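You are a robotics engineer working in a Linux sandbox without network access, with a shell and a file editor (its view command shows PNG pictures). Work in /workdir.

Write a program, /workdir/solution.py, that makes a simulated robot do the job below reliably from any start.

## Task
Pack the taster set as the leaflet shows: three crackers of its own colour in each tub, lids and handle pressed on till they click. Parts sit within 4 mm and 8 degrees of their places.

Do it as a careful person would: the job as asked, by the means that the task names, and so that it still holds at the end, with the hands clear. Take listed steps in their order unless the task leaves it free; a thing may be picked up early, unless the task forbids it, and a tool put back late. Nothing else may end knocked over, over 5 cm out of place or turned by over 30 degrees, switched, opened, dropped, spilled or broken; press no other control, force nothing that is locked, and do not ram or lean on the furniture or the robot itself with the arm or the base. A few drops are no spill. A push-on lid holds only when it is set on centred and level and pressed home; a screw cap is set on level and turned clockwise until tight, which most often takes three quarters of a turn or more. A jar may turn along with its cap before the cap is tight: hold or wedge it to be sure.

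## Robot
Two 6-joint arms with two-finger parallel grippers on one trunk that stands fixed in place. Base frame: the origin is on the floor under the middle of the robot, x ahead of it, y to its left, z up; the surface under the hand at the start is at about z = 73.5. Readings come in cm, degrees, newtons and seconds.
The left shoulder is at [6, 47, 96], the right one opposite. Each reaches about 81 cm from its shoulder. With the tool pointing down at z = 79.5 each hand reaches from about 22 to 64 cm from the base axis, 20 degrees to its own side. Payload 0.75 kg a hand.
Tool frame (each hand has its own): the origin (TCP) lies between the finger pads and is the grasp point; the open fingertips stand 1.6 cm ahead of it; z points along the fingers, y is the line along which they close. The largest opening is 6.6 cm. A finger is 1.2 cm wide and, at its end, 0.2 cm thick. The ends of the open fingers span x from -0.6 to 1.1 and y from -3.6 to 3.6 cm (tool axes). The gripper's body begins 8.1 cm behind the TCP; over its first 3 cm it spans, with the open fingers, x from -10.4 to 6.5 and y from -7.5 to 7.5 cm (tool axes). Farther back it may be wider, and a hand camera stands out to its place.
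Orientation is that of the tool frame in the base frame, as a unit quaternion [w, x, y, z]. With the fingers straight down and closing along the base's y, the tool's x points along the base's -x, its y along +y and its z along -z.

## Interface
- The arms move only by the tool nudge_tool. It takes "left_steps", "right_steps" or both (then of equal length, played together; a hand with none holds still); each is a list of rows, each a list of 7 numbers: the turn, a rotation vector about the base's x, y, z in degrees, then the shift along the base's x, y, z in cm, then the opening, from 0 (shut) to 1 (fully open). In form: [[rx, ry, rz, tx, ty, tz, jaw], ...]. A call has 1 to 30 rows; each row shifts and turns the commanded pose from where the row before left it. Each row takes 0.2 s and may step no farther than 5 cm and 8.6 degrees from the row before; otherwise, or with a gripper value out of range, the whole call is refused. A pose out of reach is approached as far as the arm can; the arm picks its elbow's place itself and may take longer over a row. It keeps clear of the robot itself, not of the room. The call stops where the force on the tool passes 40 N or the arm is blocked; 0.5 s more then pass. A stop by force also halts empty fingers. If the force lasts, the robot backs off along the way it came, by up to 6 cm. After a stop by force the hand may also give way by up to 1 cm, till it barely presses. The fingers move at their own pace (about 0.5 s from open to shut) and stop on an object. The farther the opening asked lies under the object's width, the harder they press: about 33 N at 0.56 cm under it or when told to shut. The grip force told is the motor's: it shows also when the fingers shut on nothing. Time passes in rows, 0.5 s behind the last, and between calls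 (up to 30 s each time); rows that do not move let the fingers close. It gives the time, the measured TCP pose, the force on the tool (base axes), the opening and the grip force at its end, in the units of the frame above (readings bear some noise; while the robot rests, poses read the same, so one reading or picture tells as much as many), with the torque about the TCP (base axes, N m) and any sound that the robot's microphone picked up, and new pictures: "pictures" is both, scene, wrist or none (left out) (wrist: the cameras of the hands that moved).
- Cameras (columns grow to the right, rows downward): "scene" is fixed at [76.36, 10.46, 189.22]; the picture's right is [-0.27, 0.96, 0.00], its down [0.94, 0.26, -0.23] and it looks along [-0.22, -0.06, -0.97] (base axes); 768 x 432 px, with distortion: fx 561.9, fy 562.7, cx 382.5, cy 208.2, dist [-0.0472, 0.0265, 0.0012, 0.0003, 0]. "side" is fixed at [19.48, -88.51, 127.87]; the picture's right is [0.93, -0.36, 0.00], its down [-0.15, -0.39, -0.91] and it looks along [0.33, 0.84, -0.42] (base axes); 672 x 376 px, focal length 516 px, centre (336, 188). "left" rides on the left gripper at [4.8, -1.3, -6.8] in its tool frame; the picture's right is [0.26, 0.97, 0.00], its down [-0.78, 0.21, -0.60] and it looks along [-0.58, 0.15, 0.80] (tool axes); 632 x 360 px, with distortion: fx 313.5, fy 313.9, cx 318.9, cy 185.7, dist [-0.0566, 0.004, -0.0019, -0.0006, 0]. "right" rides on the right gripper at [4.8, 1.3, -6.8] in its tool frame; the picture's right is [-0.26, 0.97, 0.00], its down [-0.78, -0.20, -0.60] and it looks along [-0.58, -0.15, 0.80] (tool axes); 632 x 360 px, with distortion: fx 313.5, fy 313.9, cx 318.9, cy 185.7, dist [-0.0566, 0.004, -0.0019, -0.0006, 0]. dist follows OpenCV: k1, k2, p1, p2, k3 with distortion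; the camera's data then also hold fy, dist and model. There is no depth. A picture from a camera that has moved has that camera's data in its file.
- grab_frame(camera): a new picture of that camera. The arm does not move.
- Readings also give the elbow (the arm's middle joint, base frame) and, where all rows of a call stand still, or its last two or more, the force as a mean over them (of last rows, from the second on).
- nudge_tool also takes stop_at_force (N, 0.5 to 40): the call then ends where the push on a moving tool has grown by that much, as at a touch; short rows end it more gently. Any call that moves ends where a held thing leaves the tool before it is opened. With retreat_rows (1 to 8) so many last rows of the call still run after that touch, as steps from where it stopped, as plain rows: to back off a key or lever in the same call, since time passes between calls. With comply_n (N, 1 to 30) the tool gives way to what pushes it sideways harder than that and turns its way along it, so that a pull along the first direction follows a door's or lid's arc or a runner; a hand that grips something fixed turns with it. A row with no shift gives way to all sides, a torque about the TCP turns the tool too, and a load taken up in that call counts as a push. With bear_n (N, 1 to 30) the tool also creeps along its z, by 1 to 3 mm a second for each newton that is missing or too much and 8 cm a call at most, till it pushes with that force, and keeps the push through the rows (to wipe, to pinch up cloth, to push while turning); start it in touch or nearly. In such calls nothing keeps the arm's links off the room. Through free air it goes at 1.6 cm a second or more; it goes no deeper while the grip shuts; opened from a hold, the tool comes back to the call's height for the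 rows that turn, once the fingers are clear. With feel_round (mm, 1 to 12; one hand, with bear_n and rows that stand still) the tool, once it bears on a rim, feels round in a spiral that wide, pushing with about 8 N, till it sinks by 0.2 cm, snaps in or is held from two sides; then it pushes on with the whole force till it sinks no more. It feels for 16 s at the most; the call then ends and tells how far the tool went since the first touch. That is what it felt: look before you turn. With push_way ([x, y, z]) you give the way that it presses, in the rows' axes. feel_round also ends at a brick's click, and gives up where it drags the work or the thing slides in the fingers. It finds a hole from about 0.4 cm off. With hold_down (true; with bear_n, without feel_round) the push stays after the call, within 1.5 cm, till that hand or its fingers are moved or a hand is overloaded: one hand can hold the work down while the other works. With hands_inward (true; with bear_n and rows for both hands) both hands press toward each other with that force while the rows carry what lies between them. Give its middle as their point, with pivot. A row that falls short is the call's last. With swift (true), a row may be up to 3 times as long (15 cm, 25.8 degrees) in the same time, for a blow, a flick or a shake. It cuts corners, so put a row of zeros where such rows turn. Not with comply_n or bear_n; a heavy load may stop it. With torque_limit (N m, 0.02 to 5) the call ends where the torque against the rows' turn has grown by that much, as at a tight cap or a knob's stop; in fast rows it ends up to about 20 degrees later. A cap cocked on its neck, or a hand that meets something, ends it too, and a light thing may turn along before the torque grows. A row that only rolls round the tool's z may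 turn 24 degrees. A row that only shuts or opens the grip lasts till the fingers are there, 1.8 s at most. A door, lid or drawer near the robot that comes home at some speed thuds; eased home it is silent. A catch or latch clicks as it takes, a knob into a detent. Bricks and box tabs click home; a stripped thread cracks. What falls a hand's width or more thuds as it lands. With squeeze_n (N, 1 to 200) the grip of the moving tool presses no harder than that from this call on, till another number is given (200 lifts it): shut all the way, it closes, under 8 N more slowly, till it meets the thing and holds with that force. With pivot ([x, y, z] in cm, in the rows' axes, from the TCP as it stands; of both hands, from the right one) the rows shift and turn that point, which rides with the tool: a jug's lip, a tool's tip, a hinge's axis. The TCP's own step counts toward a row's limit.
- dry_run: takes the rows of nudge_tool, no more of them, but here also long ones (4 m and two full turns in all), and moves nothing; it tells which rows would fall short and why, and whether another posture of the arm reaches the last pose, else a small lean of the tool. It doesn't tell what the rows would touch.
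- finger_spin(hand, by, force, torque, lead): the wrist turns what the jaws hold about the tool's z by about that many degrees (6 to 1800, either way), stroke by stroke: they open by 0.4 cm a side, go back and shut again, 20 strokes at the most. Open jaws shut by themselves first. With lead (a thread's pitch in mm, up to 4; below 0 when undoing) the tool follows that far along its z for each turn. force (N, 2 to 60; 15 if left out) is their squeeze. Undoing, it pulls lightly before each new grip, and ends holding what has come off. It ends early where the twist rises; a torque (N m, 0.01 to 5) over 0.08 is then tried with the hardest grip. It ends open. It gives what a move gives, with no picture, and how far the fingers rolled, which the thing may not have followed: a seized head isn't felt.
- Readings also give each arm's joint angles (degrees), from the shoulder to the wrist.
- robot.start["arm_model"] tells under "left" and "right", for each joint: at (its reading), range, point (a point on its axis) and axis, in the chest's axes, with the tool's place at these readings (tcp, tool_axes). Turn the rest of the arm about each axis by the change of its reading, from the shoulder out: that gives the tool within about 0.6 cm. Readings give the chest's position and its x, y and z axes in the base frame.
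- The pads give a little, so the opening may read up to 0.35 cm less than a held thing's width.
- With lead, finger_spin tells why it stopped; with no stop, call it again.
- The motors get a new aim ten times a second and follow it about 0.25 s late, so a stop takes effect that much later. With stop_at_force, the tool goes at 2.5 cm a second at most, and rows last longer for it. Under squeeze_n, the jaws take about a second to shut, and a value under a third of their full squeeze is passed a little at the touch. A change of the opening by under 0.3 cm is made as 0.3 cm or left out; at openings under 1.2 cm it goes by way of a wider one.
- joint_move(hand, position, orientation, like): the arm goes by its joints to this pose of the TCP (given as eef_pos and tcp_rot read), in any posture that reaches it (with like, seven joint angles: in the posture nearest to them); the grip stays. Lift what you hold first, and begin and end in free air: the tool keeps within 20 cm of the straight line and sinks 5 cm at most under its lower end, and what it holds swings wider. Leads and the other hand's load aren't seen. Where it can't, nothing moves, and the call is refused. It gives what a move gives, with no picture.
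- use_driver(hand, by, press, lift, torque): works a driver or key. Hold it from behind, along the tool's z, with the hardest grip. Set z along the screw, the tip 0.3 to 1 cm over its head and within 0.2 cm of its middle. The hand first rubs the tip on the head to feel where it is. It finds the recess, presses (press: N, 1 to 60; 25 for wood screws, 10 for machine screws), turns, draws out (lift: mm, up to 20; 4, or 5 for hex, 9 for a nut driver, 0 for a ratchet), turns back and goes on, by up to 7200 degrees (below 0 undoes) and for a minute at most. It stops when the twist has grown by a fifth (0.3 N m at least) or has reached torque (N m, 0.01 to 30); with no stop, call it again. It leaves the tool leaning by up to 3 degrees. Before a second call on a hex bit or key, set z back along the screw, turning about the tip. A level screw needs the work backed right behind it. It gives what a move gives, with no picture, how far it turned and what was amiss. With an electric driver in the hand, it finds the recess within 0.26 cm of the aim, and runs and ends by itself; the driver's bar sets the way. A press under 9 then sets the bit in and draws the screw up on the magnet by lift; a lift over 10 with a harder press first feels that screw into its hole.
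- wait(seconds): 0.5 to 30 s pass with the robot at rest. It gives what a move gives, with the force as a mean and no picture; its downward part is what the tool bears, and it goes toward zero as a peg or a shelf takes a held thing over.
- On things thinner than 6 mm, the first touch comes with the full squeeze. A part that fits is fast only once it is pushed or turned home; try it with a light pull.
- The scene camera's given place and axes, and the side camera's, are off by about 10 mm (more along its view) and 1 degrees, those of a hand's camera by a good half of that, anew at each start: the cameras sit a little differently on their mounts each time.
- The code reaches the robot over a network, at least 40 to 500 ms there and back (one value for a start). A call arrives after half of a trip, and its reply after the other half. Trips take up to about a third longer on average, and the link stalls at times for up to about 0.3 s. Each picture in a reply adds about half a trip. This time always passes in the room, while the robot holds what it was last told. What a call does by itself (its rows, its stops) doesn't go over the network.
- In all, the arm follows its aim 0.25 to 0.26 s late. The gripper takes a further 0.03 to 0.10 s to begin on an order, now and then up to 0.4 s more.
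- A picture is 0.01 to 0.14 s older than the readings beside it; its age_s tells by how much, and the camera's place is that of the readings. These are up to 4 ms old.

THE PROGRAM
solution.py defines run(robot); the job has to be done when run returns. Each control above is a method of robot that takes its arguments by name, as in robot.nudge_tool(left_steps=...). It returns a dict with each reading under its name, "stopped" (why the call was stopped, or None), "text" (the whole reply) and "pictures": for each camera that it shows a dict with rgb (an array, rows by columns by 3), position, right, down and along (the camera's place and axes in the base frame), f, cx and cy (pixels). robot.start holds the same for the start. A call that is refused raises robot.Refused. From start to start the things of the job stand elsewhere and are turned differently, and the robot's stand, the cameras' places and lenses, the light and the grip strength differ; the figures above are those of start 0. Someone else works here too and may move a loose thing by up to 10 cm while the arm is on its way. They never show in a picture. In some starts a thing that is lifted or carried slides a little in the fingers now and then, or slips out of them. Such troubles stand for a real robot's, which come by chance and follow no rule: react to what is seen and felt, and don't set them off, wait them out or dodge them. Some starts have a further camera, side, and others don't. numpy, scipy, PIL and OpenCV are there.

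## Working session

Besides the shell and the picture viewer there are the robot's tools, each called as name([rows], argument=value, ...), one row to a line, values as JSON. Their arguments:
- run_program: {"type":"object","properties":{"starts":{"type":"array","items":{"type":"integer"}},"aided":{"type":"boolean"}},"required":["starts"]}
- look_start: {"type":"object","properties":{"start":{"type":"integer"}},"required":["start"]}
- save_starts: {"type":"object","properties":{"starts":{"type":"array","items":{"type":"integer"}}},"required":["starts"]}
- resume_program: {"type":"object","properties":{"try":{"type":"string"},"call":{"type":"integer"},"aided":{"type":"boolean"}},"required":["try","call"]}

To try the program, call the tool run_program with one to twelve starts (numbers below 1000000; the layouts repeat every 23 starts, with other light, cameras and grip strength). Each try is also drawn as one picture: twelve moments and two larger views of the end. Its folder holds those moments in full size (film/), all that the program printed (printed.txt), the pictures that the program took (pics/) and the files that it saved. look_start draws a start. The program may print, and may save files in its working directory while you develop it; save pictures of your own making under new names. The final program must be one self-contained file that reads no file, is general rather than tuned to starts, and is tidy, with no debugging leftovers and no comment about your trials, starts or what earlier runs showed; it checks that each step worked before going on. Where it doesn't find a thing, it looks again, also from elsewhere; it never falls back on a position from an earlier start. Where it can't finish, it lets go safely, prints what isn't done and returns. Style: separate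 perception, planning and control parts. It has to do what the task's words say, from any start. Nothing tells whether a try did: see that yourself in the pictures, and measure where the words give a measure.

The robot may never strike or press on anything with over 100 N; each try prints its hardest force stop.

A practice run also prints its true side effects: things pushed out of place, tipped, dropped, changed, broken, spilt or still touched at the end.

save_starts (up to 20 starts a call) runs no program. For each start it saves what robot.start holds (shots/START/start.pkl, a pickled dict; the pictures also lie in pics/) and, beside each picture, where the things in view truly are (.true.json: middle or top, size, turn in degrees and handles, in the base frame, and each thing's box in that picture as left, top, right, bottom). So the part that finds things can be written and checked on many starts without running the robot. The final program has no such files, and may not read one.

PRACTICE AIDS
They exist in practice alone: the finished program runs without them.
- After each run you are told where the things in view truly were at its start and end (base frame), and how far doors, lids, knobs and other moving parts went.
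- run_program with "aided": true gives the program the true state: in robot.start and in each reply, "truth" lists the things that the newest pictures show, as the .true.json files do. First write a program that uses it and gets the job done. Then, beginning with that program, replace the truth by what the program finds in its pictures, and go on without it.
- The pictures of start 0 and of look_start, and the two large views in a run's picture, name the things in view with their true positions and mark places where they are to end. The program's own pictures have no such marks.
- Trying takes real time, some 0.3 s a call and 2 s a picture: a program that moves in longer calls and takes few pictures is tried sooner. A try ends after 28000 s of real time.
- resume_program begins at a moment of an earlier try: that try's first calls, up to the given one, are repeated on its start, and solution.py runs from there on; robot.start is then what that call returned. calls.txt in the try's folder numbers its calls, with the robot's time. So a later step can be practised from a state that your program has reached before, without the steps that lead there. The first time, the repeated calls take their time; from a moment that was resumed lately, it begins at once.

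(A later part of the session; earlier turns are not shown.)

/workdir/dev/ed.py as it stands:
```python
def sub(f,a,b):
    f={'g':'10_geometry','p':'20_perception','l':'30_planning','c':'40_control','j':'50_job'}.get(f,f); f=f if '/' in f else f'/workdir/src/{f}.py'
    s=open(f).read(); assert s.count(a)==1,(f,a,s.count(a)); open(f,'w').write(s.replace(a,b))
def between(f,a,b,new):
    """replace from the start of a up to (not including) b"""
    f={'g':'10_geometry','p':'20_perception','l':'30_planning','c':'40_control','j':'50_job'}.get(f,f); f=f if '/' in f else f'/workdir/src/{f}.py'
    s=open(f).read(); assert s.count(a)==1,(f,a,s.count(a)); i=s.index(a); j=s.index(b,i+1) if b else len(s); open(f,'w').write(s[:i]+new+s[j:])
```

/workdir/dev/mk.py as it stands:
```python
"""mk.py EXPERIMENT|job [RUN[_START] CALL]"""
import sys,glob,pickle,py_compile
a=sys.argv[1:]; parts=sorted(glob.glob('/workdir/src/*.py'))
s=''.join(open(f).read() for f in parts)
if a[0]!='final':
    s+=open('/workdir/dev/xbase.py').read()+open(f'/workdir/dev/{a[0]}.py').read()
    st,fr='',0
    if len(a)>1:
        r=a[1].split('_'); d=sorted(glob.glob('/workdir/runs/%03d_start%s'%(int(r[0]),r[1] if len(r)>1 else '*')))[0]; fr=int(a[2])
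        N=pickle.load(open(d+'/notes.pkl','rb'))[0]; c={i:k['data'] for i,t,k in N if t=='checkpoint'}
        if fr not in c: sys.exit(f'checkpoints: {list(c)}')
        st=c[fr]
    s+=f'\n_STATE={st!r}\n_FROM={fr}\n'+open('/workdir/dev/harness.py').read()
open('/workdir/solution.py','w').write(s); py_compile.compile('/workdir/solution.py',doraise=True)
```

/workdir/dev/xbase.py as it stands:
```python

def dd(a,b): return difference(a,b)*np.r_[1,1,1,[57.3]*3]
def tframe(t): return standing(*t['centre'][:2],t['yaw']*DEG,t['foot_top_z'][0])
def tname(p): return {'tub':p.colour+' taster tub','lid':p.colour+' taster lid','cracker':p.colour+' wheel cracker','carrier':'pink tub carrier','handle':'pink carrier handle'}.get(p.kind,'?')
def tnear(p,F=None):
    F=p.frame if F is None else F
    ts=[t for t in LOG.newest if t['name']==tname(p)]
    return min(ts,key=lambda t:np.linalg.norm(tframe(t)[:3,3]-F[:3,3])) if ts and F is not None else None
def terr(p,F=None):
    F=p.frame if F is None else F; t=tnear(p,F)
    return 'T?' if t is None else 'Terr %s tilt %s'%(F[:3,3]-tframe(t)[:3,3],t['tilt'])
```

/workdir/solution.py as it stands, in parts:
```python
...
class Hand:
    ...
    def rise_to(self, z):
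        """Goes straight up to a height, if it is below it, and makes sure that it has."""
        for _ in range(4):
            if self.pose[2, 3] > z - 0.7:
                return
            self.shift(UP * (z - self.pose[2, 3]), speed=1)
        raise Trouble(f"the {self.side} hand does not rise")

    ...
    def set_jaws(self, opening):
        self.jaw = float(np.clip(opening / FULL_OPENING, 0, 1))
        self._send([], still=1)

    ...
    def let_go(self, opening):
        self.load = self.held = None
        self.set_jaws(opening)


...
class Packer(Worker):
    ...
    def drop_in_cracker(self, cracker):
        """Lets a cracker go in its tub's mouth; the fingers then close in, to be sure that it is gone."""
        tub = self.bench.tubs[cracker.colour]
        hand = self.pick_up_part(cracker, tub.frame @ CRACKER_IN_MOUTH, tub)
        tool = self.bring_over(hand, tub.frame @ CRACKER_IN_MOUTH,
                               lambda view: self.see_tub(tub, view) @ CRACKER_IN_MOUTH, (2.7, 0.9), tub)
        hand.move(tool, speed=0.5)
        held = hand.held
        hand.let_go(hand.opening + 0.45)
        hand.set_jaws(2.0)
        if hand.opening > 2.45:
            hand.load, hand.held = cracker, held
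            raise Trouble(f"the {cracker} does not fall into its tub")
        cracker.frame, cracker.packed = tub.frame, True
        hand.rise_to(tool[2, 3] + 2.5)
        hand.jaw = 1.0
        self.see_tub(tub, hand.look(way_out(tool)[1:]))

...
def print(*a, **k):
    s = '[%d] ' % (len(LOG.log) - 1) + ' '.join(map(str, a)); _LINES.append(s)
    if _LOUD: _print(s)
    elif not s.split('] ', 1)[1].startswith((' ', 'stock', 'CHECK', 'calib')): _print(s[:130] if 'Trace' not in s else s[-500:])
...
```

```bash
cd /workdir && cat src/30_planning.py
```

```text
# ======================================================================================
# Planning: how to hold the hand, where to look from and which way to go
# ======================================================================================

def bearing(side, place):
    return np.arctan2(place[1] - SHOULDER[side][1], place[0] - SHOULDER[side][0])


def tool_axes(azimuth, lean):
    """The fingers point down and lean toward `azimuth`; they close level, across that way."""
    return about_z(azimuth) @ about_y(-lean) @ TOOL_DOWN


def azimuth_and_lean(tool):
    azimuth = np.arctan2(-tool[0, 1], tool[1, 1])
    return azimuth, np.arctan2(tool[:2, 2] @ [np.cos(azimuth), np.sin(azimuth)], -tool[2, 2])


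def ahead_of(tool):
    """The level way that leads away from the camera's side of the hand."""
    return about_z(azimuth_and_lean(tool)[0])[:, 0]


def reachable(side, tool, reach=57.5):
    q = joints_for(side, tool)
    return (22 < wrist_reach(side, tool) < reach and -60 * DEG < q[1] < 69.3 * DEG and abs(q[3]) < 125 * DEG
            and 12 * DEG < q[4] < 118 * DEG and abs(q[5]) < 160 * DEG)


def strain(side, tool):
    """A cost for working at a pose: it grows near the end of the reach and with an odd wrist."""
    if not (reachable(side, tool, 59.3) and reachable(side, raised(tool, 6), 59.8)):
        return np.inf
    q = joints_for(side, tool)
    return (max(wrist_reach(side, tool) - 54.5, 0) ** 2 / 6 + (max(q[1] - 65 * DEG, 0) / DEG) ** 2
            + (max(28 * DEG - q[4], 0) / (10 * DEG)) ** 2 + (q[3] / (55 * DEG)) ** 2 + (q[5] / (100 * DEG)) ** 2)


def rest_pose(side):
    place = (28.0, 36.0 * OUTWARD[side], 103.0)
    return pose(place, tool_axes(bearing(side, place), 0.0))


# ---- Keeping clear of things ----
# An obstacle is an upright post on the table: x, y, radius and the z of its top.

ROBOT_FRONT = np.array([(11.0, y, 7.0, 86.0) for y in range(-42, 43, 6)])
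UNSEEN_TABLE = np.array([(50.0, 0.0, 100.0, TABLE + 13)])
HAND_BLOCKS = (((-4, 4), (-7.5, 7.5), (-12, -8.1)), ((-10.4, -4), (-2.8, 2.8), (-15, -8.1)),
               ((3.5, 6.5), (-2.8, 2.8), (-9, -6)), ((-3.5, 3.5), (-2.6, 2.6), (-21, -19)))


def posts_of(thing):
    feet = apply(thing.frame, np.outer(thing.shape[:, 0], [1, 0, 0]))
    return np.c_[feet[:, :2], thing.shape[:, 1], feet[:, 2] + thing.shape[:, 2]]


def obstacles(bench, without=(), low_clutter=True):
    """All that is on the table.  Clutter is low, but for the leaflet that leans back behind the stand."""
    if bench.clutter is None:
        return UNSEEN_TABLE
    tops = np.zeros(len(bench.clutter))
    if bench.stand.frame is not None:
        along, ahead, _ = apply(inverse(bench.stand.frame), bench.clutter).T
        tops = np.clip(2 * (-ahead - STAND[1] - 2), 0, 26) * (np.abs(along) < 26)
    clutter = np.c_[bench.clutter[:, :2], np.ones(len(tops)), TABLE + np.maximum(tops, 2.1)]
    return np.vstack([posts_of(thing) for thing in bench.things if thing not in without]
                     + [clutter[low_clutter | (tops > 0)], ROBOT_FRONT])


def hand_points(opening):
    """Points on the fingers, body, camera and wrist of a hand, in tool axes."""
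    depth = np.array([0, 1, 2, 3, 4.5, 6, 8])
    y = opening / 2 + TIP_THICKNESS + OUTER_EDGE[1] * depth
    fingers = [np.c_[x, side * y, TIP_Z - depth] for side in (-1, 1)
               for x in (TIP_FRONT + OUTER_EDGE[0] * depth, TIP_BACK + INNER_EDGE[0] * depth)]
    blocks = [list(itertools.product(*(np.linspace(low, high, int((high - low) / 2.7) + 2) for low, high in block)))
              for block in HAND_BLOCKS]
    return np.vstack(fingers + blocks)


def beside(points, posts):
    """How far each point is from each post as seen from above."""
    return np.hypot(points[:, :1] - posts[:, 0], points[:, 1:2] - posts[:, 1]) - posts[:, 2]


def clearance(points, posts):
    return np.maximum(beside(points, posts), points[:, 2:] - posts[:, 3]).min(initial=10.0)


def crowding(points, posts, floor):
    """A cost for coming near obstacles."""
    room = clearance(points, posts)
    if room < 0.25 or points[:, 2].min() < floor + 0.15:
        return np.inf
    return 3 * max(1.5 - room, 0) ** 2


def lift_needed(points, posts, margin):
    """How far the points must rise to pass the table and the obstacles by a margin."""
    short = np.where(beside(points, posts) < margin, posts[:, 3] - points[:, 2:], -np.inf)
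    return max(short.max(initial=-np.inf), TABLE - points[:, 2].min()) + margin


def sweep(side, start, goal):
    """Evenly spaced tool poses from start to goal, round the shoulder."""
    ends = np.array([start[:3, 3], goal[:3, 3]])
    radii = np.linalg.norm(ends[:, :2] - SHOULDER[side][:2], axis=1)
    bearings = [bearing(side, end) for end in ends]
    rolls = [wrap(azimuth_and_lean(tool)[0] - angle) for angle, tool in zip(bearings, (start, goal))]
    leans = [about_z(-angle - roll) @ tool[:3, :3] for angle, roll, tool in zip(bearings, rolls, (start, goal))]
    swing = turn_vector(leans[1] @ leans[0].T)
    turning = abs(bearings[1] + rolls[1] - bearings[0] - rolls[0]) + np.linalg.norm(swing)
    tools = []
    for share in np.linspace(0, 1, int(max(np.linalg.norm(ends[1] - ends[0]) / 2.7, turning / (7.5 * DEG))) + 2):
        radius, angle, roll, z = (a + share * (b - a) for a, b in (radii, bearings, rolls, ends[:, 2]))
        place = np.r_[SHOULDER[side][:2] + radius * np.array([np.cos(angle), np.sin(angle)]), z]
        tools.append(pose(place, about_z(angle + roll) @ turn(swing * share) @ leans[0]))
    return tools


def drawn_in(side, tool, reach):
    """The pose, shifted level toward the shoulder as far as is needed to keep the wrist within `reach`."""
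    wrist = wrist_place(side, tool)
    excess = np.hypot(*wrist[:2]) - np.sqrt(reach ** 2 - wrist[2] ** 2)
    return shifted(tool, -max(excess, 0) * unit(wrist * [1, 1, 0]))


def route(side, start, goal, points, posts, margin=2.5):
    """Tool poses from start to goal: straight up, along above everything, straight down."""
    tools = sweep(side, start, goal)
    lifts = np.array([max(lift_needed(apply(tool, points), posts, margin), 0) for tool in tools])
    apart = np.abs(np.subtract.outer(*[np.arange(len(tools))] * 2))
    lifts = (lifts - 2.0 * np.maximum(apart - 1, 0)).max(1)
    reach = max(58.0, wrist_reach(side, start), wrist_reach(side, goal))
    tools = [drawn_in(side, raised(tool, lift), reach) for tool, lift in zip(tools, lifts)]
    return tools[:1] * 2 * int(lifts[0] > 0.5) + tools[1:] + [tools[-1], goal] * int(lifts[-1] > 0)


def run_in(side, tool):
    """The last poses on the way down to a pose.  They slant a little, so that the elbow has to move too."""
    wrist = wrist_place(side, tool)
    back = 1.8 * UP + np.copysign(0.35, wrist[2]) * unit(wrist * [1, 1, 0])
    return [shifted(tool, share * back) for share in (1, 1, 0.6, 0.25, 0)]


def smooth(side, tools):
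    """Whether the arm can follow the poses without its wrist going straight and flipping over."""
    joints = np.array([joints_for(side, tool) for tool in tools])
    return joints[:, 4].min() > 9 * DEG and np.abs(np.diff(joints, axis=0)).max(initial=0) < 45 * DEG


def free_route(side, start, goal, points, posts):
    """A route for an empty hand; where need be it goes by way of an upright pose."""
    direct = route(side, start, goal, points, posts)
    if smooth(side, [start] + direct):
        return direct
    angle = bearing(side, (start[:3, 3] + goal[:3, 3]) / 2)
    midway = pose(SHOULDER[side] + 44 * about_z(angle)[:, 0] - 3 * UP, tool_axes(angle, 0.0))
    return route(side, start, midway, points, posts) + route(side, midway, goal, points, posts)


# ---- Choosing where to look from ----

def viewpoint(model, target, distance, azimuth, slant, roll=0.0):
    """The tool pose that shows `target` between the fingertips, from `slant` off the upright."""
    sight = unit(model.mount[:3, :3] @ [0, -0.17, 1])
    axes = tool_axes(azimuth, slant - np.arctan2(-sight[0], sight[2]))
    axes = turn(axes @ sight * roll) @ axes
    return pose(np.asarray(target) - axes @ (sight * distance + model.mount[:3, 3]), axes)


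def lookout(model, posts, target, distance, azimuth_deg, slant_deg, roll_deg=0):
    """The viewpoint nearest to the wanted one that the arm can reach and that keeps clear of things."""
    changes = itertools.product((0, 4, 8, 14, 22), (0, -15, 15, -30, 30), (0, 6, -6, 12, -12, 20, -20, 30))
    for farther, aside, flatter in sorted(changes, key=lambda change: np.linalg.norm(np.divide(change, (5, 15, 8)))):
        tool = viewpoint(model, target, distance + farther, bearing(model.side, target) + (azimuth_deg + aside) * DEG,
                         (slant_deg + flatter) * DEG, roll_deg * DEG)
        points = apply(tool, hand_points(FULL_OPENING))
        if reachable(model.side, tool) and clearance(points, posts) > 2.5 and points[:, 2].min() > TABLE + 3:
            return tool
    return None


def peek_pose(grasp, height=4.5):
    """A pose above and behind a grasp from which the camera sees the thing between the fingers."""
    back = min(height * np.tan(azimuth_and_lean(grasp)[1] + 15 * DEG), 6)
    return shifted(grasp, UP * height - ahead_of(grasp) * back)


def way_out(release):
    """The way on which open fingers leave a thing, to where the camera sees it between them."""
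    return [raised(release, 1.6), raised(release, 3.2), peek_pose(release, 5.5)]


def look_over_poses(model, release, seat, height):
    """Poses about `height` above a release from which the seat shows beside what the hand holds.

    The hand leans no more than it must to reach them.
    """
    (azimuth, lean), camera = azimuth_and_lean(release), model.mount[:3, 3]

    def looking(back, aside, axes):
        sight = axes @ [back, aside * np.sign(camera[1]), 1]
        drop = release[2, 3] + height + (axes @ camera)[2] - seat[2, 3]
        return pose(seat[:3, 3] + sight * drop / sight[2] - axes @ camera, axes)

    leaning = [tool_axes(azimuth, min(lean, 12 * DEG) + more * DEG) for more in range(0, 37, 4)]
    choices = [[looking(*sight, axes) for axes in leaning] for sight in ((-0.36, 0.22), (-0.25, 0.3), (-0.3, -0.5))]
    return [any_of(tool for tool in tools if reachable(model.side, tool)) for tools in choices]


# ---- Choosing a grasp ----

# The pads close at a height on the thing and a depth behind the fingertips; `hover` is how far
# above its grasp the hand is still clear of the thing.
Grip = namedtuple("Grip", "height depth opening squeeze widths hover most_lean")
GRIPS = {"carrier": Grip(1.5, 0.35, 6.6, 25, (5.4, 6.0), 2.5, 45),
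         "tub": Grip(5.6, 0.7, 6.6, 12, (4.4, 5.2), 3.0, 56),
         "lid": Grip(0.6, 0.3, 6.6, 15, (5.3, 5.9), 2.0, 52),
         "cracker": Grip(0.6, 0.25, 4.2, 4, (2.6, 3.15), 2.2, 36),
         "press": Grip(1.0, 0.0, 0.0, 0, (0, 0), 0.7, 24),
         "leg": Grip(4.5, 1.0, 4.5, 30, (0.5, 1.2), 0.0, 50),
         "fallen": Grip(0.6, 0.25, 3.5, 33, (0.5, 1.5), 2.0, 42),
         "handle": Grip(HANDLE_HEIGHT, 0.7, 4.0, 33, (1.1, 1.8), 2.5, 25)}
Plan = namedtuple("Plan", "cost side grasp release")
AZIMUTHS = np.arange(-72, 73, 12) * DEG


def grasp_pose(frame, grip, azimuth, lean):
    """The tool pose that grips a thing standing at `frame`."""
    axes = tool_axes(azimuth, lean)
    height = max(grip.height, 0.3 + grip.depth * np.cos(lean) + (TIP_FRONT - PAD_X) * abs(np.sin(lean)))
    return pose(apply(frame, UP * height) - axes @ [PAD_X - 0.08 * grip.depth, 0, TIP_Z - grip.depth], axes)


def costed(side, tools, opening, posts, floor=TABLE):
    """The tool poses that can be worked at, with their costs, the cheapest first."""
    points, usable = hand_points(opening), []
    for tool in tools:
        cost = strain(side, tool)
        if cost < np.inf:
            near = np.linalg.norm(posts[:, :2] - tool[:2, 3], axis=1) < 26
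            cost += crowding(apply(tool, points), posts[near], floor)
        if cost < np.inf:
            usable.append((cost, tool))
    return sorted(usable, key=first)


def holds(side, frame, grip, lean, posts):
    """The ways to hold a round thing at `frame` with a given lean.  A tilted one is taken by its level sides."""
    tools = [grasp_pose(frame, grip, azimuth, lean) for azimuth in bearing(side, frame[:3, 3]) + AZIMUTHS]
    tools = [tool for tool in tools if abs(tool[:3, 1] @ frame[:3, 2]) < np.sin(10 * DEG)]
    return costed(side, tools, grip.opening, posts, min(frame[2, 3], TABLE))


def has_moved(thing, before):
    """Whether a thing lies so far from its pose `before` that a grasp has to be planned anew."""
    axis = np.outer(thing.shape[:, 0], [1, 0, 0])
    return np.linalg.norm((apply(thing.frame, axis) - apply(before, axis))[:, :2], axis=1).max() > 1.2


def can_carry(side, grasp, release):
    return all(smooth(side, sweep(side, raised(grasp, height), raised(release, height))) for height in (3, 8))


def best_plan(plans):
    return next((plan for plan in sorted(plans, key=first) if can_carry(plan.side, plan.grasp, plan.release)), None)


def plan_transfer(bench, part, seat, host=None):
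    """The hand and the poses that best take a round part to a seat, on or in the `host`.

    A part at the very end of the reach is gripped a little short of its middle.
    """
    grip, posts = GRIPS[part.kind], obstacles(bench, (part, host), low_clutter=False)

    def best_for(short):
        plans = []
        for side, lean in itertools.product(SIDES, np.arange(0, grip.most_lean + 1, 4) * DEG):
            spot = shifted(part.frame, -short * about_z(bearing(side, part.frame[:3, 3]))[:, 0])
            grasps = holds(side, spot, grip, lean, posts)
            releases = holds(side, seat, grip, lean, posts) if grasps else []
            plans += [Plan(cost + more + (lean / (25 * DEG)) ** 2, side, grasp, release)
                      for (cost, grasp), (more, release) in itertools.product(grasps, releases)]
        return best_plan(plans)

    return best_for(0) or best_for(part.radius / 3)


def seating(tool, held, seat, spin=0.0):
    """The tool pose, turned by `spin` from `tool`, that stands a held round part upright on a seat."""
    return pose(seat[:3, 3], about_z(spin) @ righted(tool @ held)[:3, :3]) @ inverse(held)


def seatings(side, tool, held, seat):
    """The tool poses, all round, that stand a held thing upright on a seat."""
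    spins = bearing(side, seat[:3, 3]) + AZIMUTHS - azimuth_and_lean(seating(tool, held, seat))[0]
    return [seating(tool, held, seat, spin) for spin in spins]


def plan_release(bench, part, side, tool, held, seat, host=None):
    """The pose at which a hand that holds a round part best puts it on a seat."""
    releases = costed(side, seatings(side, tool, held, seat), GRIPS[part.kind].opening,
                      obstacles(bench, (part, host), low_clutter=False))
    return best_plan(Plan(cost, side, tool, release) for cost, release in releases)


def plan_press(bench, thing):
    """The hand and the pose with which shut fingertips best press on the middle of a thing's top."""
    top = apply(thing.frame, UP * thing.height)
    posts = obstacles(bench, [thing, bench.tubs.get(thing.colour)], low_clutter=False)
    plans = [Plan(cost + (lean / (10 * DEG)) ** 2, side, tool, tool)
             for side, lean in itertools.product(SIDES, np.arange(0, 25, 4) * DEG)
             for cost, tool in holds(side, pose(top - UP * GRIPS["press"].height), GRIPS["press"], lean, posts)]
    return min(plans, key=first, default=None)


def plan_set_aside(bench, thing, side, tool, held):
    """The pose at which a hand stands what it holds on a free part of the table, near where it was."""
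    if thing.fallen:
        return plan_laying(bench, tool @ held, [(0, side, tool)])
    posts = obstacles(bench, bench.moving_with(thing))
    spots = np.array(list(itertools.product(range(30, 66, 3), range(-45, 46, 3), [TABLE])))
    spots = spots[beside(spots, posts).min(1) > thing.radius + 3.5]
    for spot in sorted(spots, key=lambda spot: np.linalg.norm(spot - thing.frame[:3, 3]) + (spot[0] - 42) ** 2 / 20):
        releases = [release for release in seatings(side, tool, held, pose(spot))
                    if beside(apply(release @ held, thing.corners()), posts).min() > 2]
        plan = best_plan(Plan(cost, side, tool, release) for cost, release
                         in costed(side, releases, GRIPS[thing.kind].opening, posts, TABLE - 0.5) if cost < 6)
        if plan is not None:
            return plan
    return None


# ---- The carrier's place and the handle's way ----

WORK_PLACE = np.array([29.0, 3.0])


def at_work_place(carrier):
    x, y = carrier[:2, 3] - WORK_PLACE
    return -3.5 < x < 6 and abs(y) < 8 and abs(np.cos(heading(carrier))) < np.sin(20 * DEG)


def free_places(bench, thing, places):
    """The free ones of some costed places for a thing, the cheapest first; a tight place costs more."""
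    others, corners = obstacles(bench, bench.moving_with(thing)), thing.corners()
    rooms = [beside(apply(frame, corners), others).min() for _, frame in places]
    return sorted(((cost + max(4.5 - room, 0) ** 2 / 2, frame) for (cost, frame), room in zip(places, rooms)
                   if room > 1.2), key=first)


def carrier_places(bench, xs, ys, yaws_deg):
    """The free ones of some places round the work place."""
    return free_places(bench, bench.carrier, [
        ((x / 3) ** 2 + (y / 4) ** 2 + (yaw / 10) ** 2, standing(*(WORK_PLACE + (x, y)), (yaw + end) * DEG))
        for x, y, yaw, end in itertools.product(xs, ys, yaws_deg, (-90, 90))])


def plan_move(frame, grasps, places, opening, posts):
    """Which of some costed grasps best takes a thing at `frame` to which of some costed places."""
    return best_plan(Plan(cost + more + price, side, grasp, release)
                     for (cost, side, grasp), (price, place) in itertools.product(grasps, places)
                     for more, release in costed(side, [place @ inverse(frame) @ grasp], opening, posts))


def plan_carrier(bench):
    """How to take the carrier by its middle socket to the work place, or else well toward it."""
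    frame, grip = bench.carrier.frame, GRIPS["carrier"]
    posts = obstacles(bench, (bench.carrier, bench.tubs["orange"], bench.lids["orange"]), low_clutter=False)
    tools = [grasp_pose(frame, grip, heading(frame) + aside * DEG + end, lean * DEG) for end in (0, np.pi)
             for aside in range(-60, 61, 10) for lean in range(0, grip.most_lean + 1, 5)]
    grasps = [(cost + (azimuth_and_lean(grasp)[1] / (25 * DEG)) ** 2, side, grasp)
              for side in SIDES for cost, grasp in costed(side, tools, grip.opening, posts)]
    best_for = partial(plan_move, frame, grasps, opening=grip.opening, posts=posts)
    return (best_for(carrier_places(bench, (-1.5, 0, 2, 4), (-6, -3, 0, 3, 6), (-12, 0, 12))[:24])
            or best_for(carrier_places(bench, range(4, 21, 4), range(-12, 13, 4), range(-80, 91, 20))[:120]))


def bar_grasp(handle, end):
    """The tool pose that holds the handle by its bar, leaning toward one `end` of it."""
    grip = GRIPS["handle"]
    return handle @ grasp_pose(np.eye(4), grip, 0 if end > 0 else np.pi, grip.most_lean * DEG)


def off_leg(tool):
    """The pose to which open fingers back away from the handle's leg."""
    return shifted(tool, -5.5 * ahead_of(tool))


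def plan_showing(bench, side, grasps):
    """With which of some costed grasps of its leg, and where, a hand best shows the handle to the other."""
    posts, end, plans = obstacles(bench, [bench.handle], low_clutter=False), OUTWARD[side], []
    for x, y, yaw in itertools.product((42, 45, 48), range(4, 21, 4), range(-60, 31, 15)):
        shown = standing(x, -end * y, (90 + end * yaw) * DEG, TABLE + 4)
        taking = strain(OTHER[side], bar_grasp(shown, end))
        if taking < np.inf and clearance(apply(shown, bench.handle.corners()), posts) > 1.8:
            for cost, grasp in grasps:
                plans += [Plan(cost + more + taking, side, grasp, release) for more, release
                          in costed(side, [shown @ inverse(bench.handle.frame) @ grasp], GRIPS["leg"].opening, posts)
                          if clearance(apply(off_leg(release), hand_points(FULL_OPENING)), posts) > 1.5]
    return best_plan(plans)


def plan_handover(bench, sides=SIDES):
    """How one hand draws the handle by the leg on its side and shows the bar to the other hand."""
    handle, grip, plans = bench.handle.frame, GRIPS["leg"], []
    posts = obstacles(bench, [bench.handle], low_clutter=False)
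    for side in sides:
        end = OUTWARD[side]
        leg = handle @ pose((end * BOSS_X, 0, 0))
        tools = [grasp_pose(leg, grip, heading(handle) - end * angle * DEG + (end < 0) * np.pi, lean * DEG)
                 for angle in range(70, 151, 10) for lean in range(30, grip.most_lean + 1, 5)]
        plans.append(plan_showing(bench, side, costed(side, tools, grip.opening, posts)[:6]))
    return min(filter(None, plans), key=first, default=None)


def fallen_holds(bench, side, spots):
    """The costed ways to take the fallen handle from above, at some spots (x, z) of its legs or its bar."""
    frame, grip, tools = bench.handle.frame, GRIPS["fallen"], []
    for x, z in spots:
        along, under = frame[:3, 2 if x else 0], pose(apply(frame, (x, 0, z)) - 0.85 * UP)
        tools += [grasp_pose(under, grip, np.arctan2(along[1], along[0]) + end, lean * DEG)
                  for end in (0, np.pi) for lean in range(-30, grip.most_lean + 1, 6)]
    return costed(side, tools, grip.opening, obstacles(bench, [bench.handle], low_clutter=False), TABLE - 0.8)


def plan_raising(bench):
    """How one hand takes the fallen handle by a leg, stands it up and shows the bar to the other hand.

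    Once the handle stands, the fingers must point somewhat down, with the camera under them.
    """
    plans, legs = [], bench.handle.frame[:3, 2]
    for side in SIDES:
        grasps = fallen_holds(bench, side, [(OUTWARD[side] * BOSS_X, z) for z in (3, 4.5)])
        grasps = [(cost, tool) for cost, tool in grasps if max(legs @ tool[:3, [0, 2]]) < -0.25]
        plans.append(plan_showing(bench, side, grasps))
    return min((plan for plan in plans if plan is not None and plan.cost < 9), key=first, default=None)


def plan_laying(bench, frame, grasps):
    """How to lay the handle, now at `frame`, so that its right leg is easily taken, or else nearly so.

    It is let go a little above the table, which the fingertips would otherwise touch first.
    """
    places = free_places(bench, bench.handle, [
        (((x - 42) / 4) ** 2 + ((y + 22) / 8) ** 2 + (yaw / 20) ** 2,
         standing(x, y, (90 + yaw) * DEG, TABLE + 1) @ ON_ITS_SIDE)
        for x, y, yaw in itertools.product((37, 42, 47), range(-34, 15, 8), range(-180, 180, 20))])
    return plan_move(frame, grasps, places, GRIPS["fallen"].opening,
                     obstacles(bench, [bench.handle], low_clutter=False))


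def plan_relaying(bench):
    """How to take the fallen handle, anywhere, and lay it down more handily."""
    spots = [(0, HANDLE_HEIGHT), *itertools.product(PEGS[:, 0], (2.5, 5, 7.5))]
    grasps = [(cost + (azimuth_and_lean(tool)[1] / (25 * DEG)) ** 2, side, tool)
              for side in SIDES for cost, tool in fallen_holds(bench, side, spots)]
    return plan_laying(bench, bench.handle.frame, sorted(grasps, key=first)[:40])


def over_bosses(carrier, tool, held):
    """The pose nearest to `tool` that holds the handle's legs level with the mouths of their holes."""
    ends = [carrier @ pose(BOSS_TOP * UP, about_z(angle)) @ inverse(held) for angle in (0, np.pi)]
    return min(ends, key=lambda end: np.linalg.norm(difference(end, tool)[3:]))


# ---- The order of work ----

ATTEMPTS = 4


def next_part(bench):
    """The next part in the leaflet's order, or None when no more can be done.

    Tubs and lids go to the leftmost socket first.  A part that gave trouble waits for its fellows,
    unless it is a lid that lies loose on its tub.  A cracker that no search finds may have fallen
    into its tub, so the work goes on without it.
    """
    colours = sorted(COLOURS, key=lambda colour: -bench.socket(colour)[1, 3])
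    crackers = [cracker for cracker in bench.crackers if cracker.frame is not None or cracker.failures < 2]
    for stage in (map(bench.tubs.get, colours), crackers, map(bench.lids.get, colours), [bench.handle]):
        waiting = sorted((part for part in stage if not part.packed), key=lambda part: (not part.on_tub, part.failures))
        if waiting:
            return next((part for part in waiting if part.failures < ATTEMPTS), None)
    return None
```

```bash
cd /workdir && python - <<'EOF'
import sys; sys.path.insert(0,'dev')
from ed import *
sub('j','''        """Lets a cracker go in its tub's mouth; the fingers then close in, to be sure that it is gone."""''',
'''        """Lets a cracker go in its tub's mouth.  Clear of the rim, the fingers close in, to be sure that it is gone."""''')
sub('j','''        hand.let_go(hand.opening + 0.45)
        hand.set_jaws(2.0)
''','''        hand.let_go(hand.opening + 0.45)
        hand.rise_to(tool[2, 3] + 2.5)
        hand.set_jaws(2.0)
''')
sub('j','''        cracker.frame, cracker.packed = tub.frame, True
        hand.rise_to(tool[2, 3] + 2.5)
''','''        cracker.frame, cracker.packed = tub.frame, True
''')
EOF
python dev/mk.py final && awk 'length>120{print FILENAME": "FNR": "length}' solution.py; python -m pyflakes solution.py 2>&1 | head; wc solution.py; grep -n -i "dbg\|debug\|truth\|open(\|trial\|run [0-9]" solution.py | head; sed -n 1,60p solution.py
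```

```text
python3.13: No module named pyflakes
  2374  14240 114798 solution.py
"""Packs the taster set: tubs into the carrier, crackers into the tubs, then lids and handle.

Lengths are in cm and angles in radians unless a name says otherwise.  Poses are 4 x 4 matrices.
The file has five parts: geometry, perception, planning, control and the job itself.
"""
import itertools
from collections import namedtuple
from functools import partial

import cv2
import numpy as np
from scipy.spatial.transform import Rotation

# ======================================================================================
# Geometry: poses, the arms' kinematics and the sizes of the parts
# ======================================================================================

DEG = np.pi / 180
TABLE = 73.5
UP = np.array([0.0, 0.0, 1.0])
SIDES = ("left", "right")
OTHER = {"left": "right", "right": "left"}
OUTWARD = {"left": 1, "right": -1}


def unit(v):
    v = np.asarray(v, float)
    return v / (np.linalg.norm(v, axis=-1, keepdims=True) + 1e-12)


def wrap(angle):
    return (angle + np.pi) % (2 * np.pi) - np.pi


def turn(vector):
    """Rotation matrix of a rotation vector."""
    return cv2.Rodrigues(np.asarray(vector, float))[0]


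def turn_vector(matrix):
    return Rotation.from_matrix(matrix[:3, :3]).as_rotvec()


def about_y(angle):
    c, s = np.cos(angle), np.sin(angle)
    return np.array([[c, 0, s], [0, 1, 0], [-s, 0, c]])


def about_z(angle):
    c, s = np.cos(angle), np.sin(angle)
    return np.array([[c, -s, 0], [s, c, 0], [0, 0, 1]])


def pose(place=(0, 0, 0), axes=None):
    out = np.eye(4)
    out[:3, 3] = place
    if axes is not None:
        out[:3, :3] = axes
    return out
```

```bash
cd /workdir && cat > dev/lint.py <<'EOF'
import ast,re,collections,builtins
s=open('/workdir/solution.py').read(); t=ast.parse(s)
words=collections.Counter(re.findall(r'[A-Za-z_]\w*',s))
for n in ast.walk(t):
    if isinstance(n,(ast.FunctionDef,ast.ClassDef)) and words[n.name]<2 and not n.name.startswith('__') and n.name!='run': print('unused def',n.name)
for n in t.body:
    if isinstance(n,ast.Assign):
        for x in ast.walk(n):
            if isinstance(x,ast.Name) and isinstance(x.ctx,ast.Store) and words[x.id]<2: print('unused name',x.id)
# unused locals / args, undefined names
import symtable
top=symtable.symtable(s,'solution.py','exec'); G={x.get_name() for x in top.get_symbols() if x.is_assigned() or x.is_imported() or x.is_namespace()}
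def walk(tb):
    for x in tb.get_symbols():
        if x.is_global() and x.is_referenced() and x.get_name() not in G and not hasattr(builtins,x.get_name()): print('undefined',tb.get_name(),x.get_name())
    for c in tb.get_children(): walk(c)
walk(top)
for f in ast.walk(t):
    if isinstance(f,ast.FunctionDef):
        st={x.id for x in ast.walk(f) if isinstance(x,ast.Name) and isinstance(x.ctx,ast.Store)}|{a.arg for a in f.args.args}
        ld={x.id for x in ast.walk(f) if isinstance(x,ast.Name) and isinstance(x.ctx,ast.Load)}
        for u in st-ld-{'_','self'}: print('unused local',f.name,u)
for i,l in enumerate(s.split('\n'),1):
    if len(l)>120: print('long',i,len(l))
EOF
python dev/lint.py; cp solution.py final_053.py
```

```text
(no output)
```

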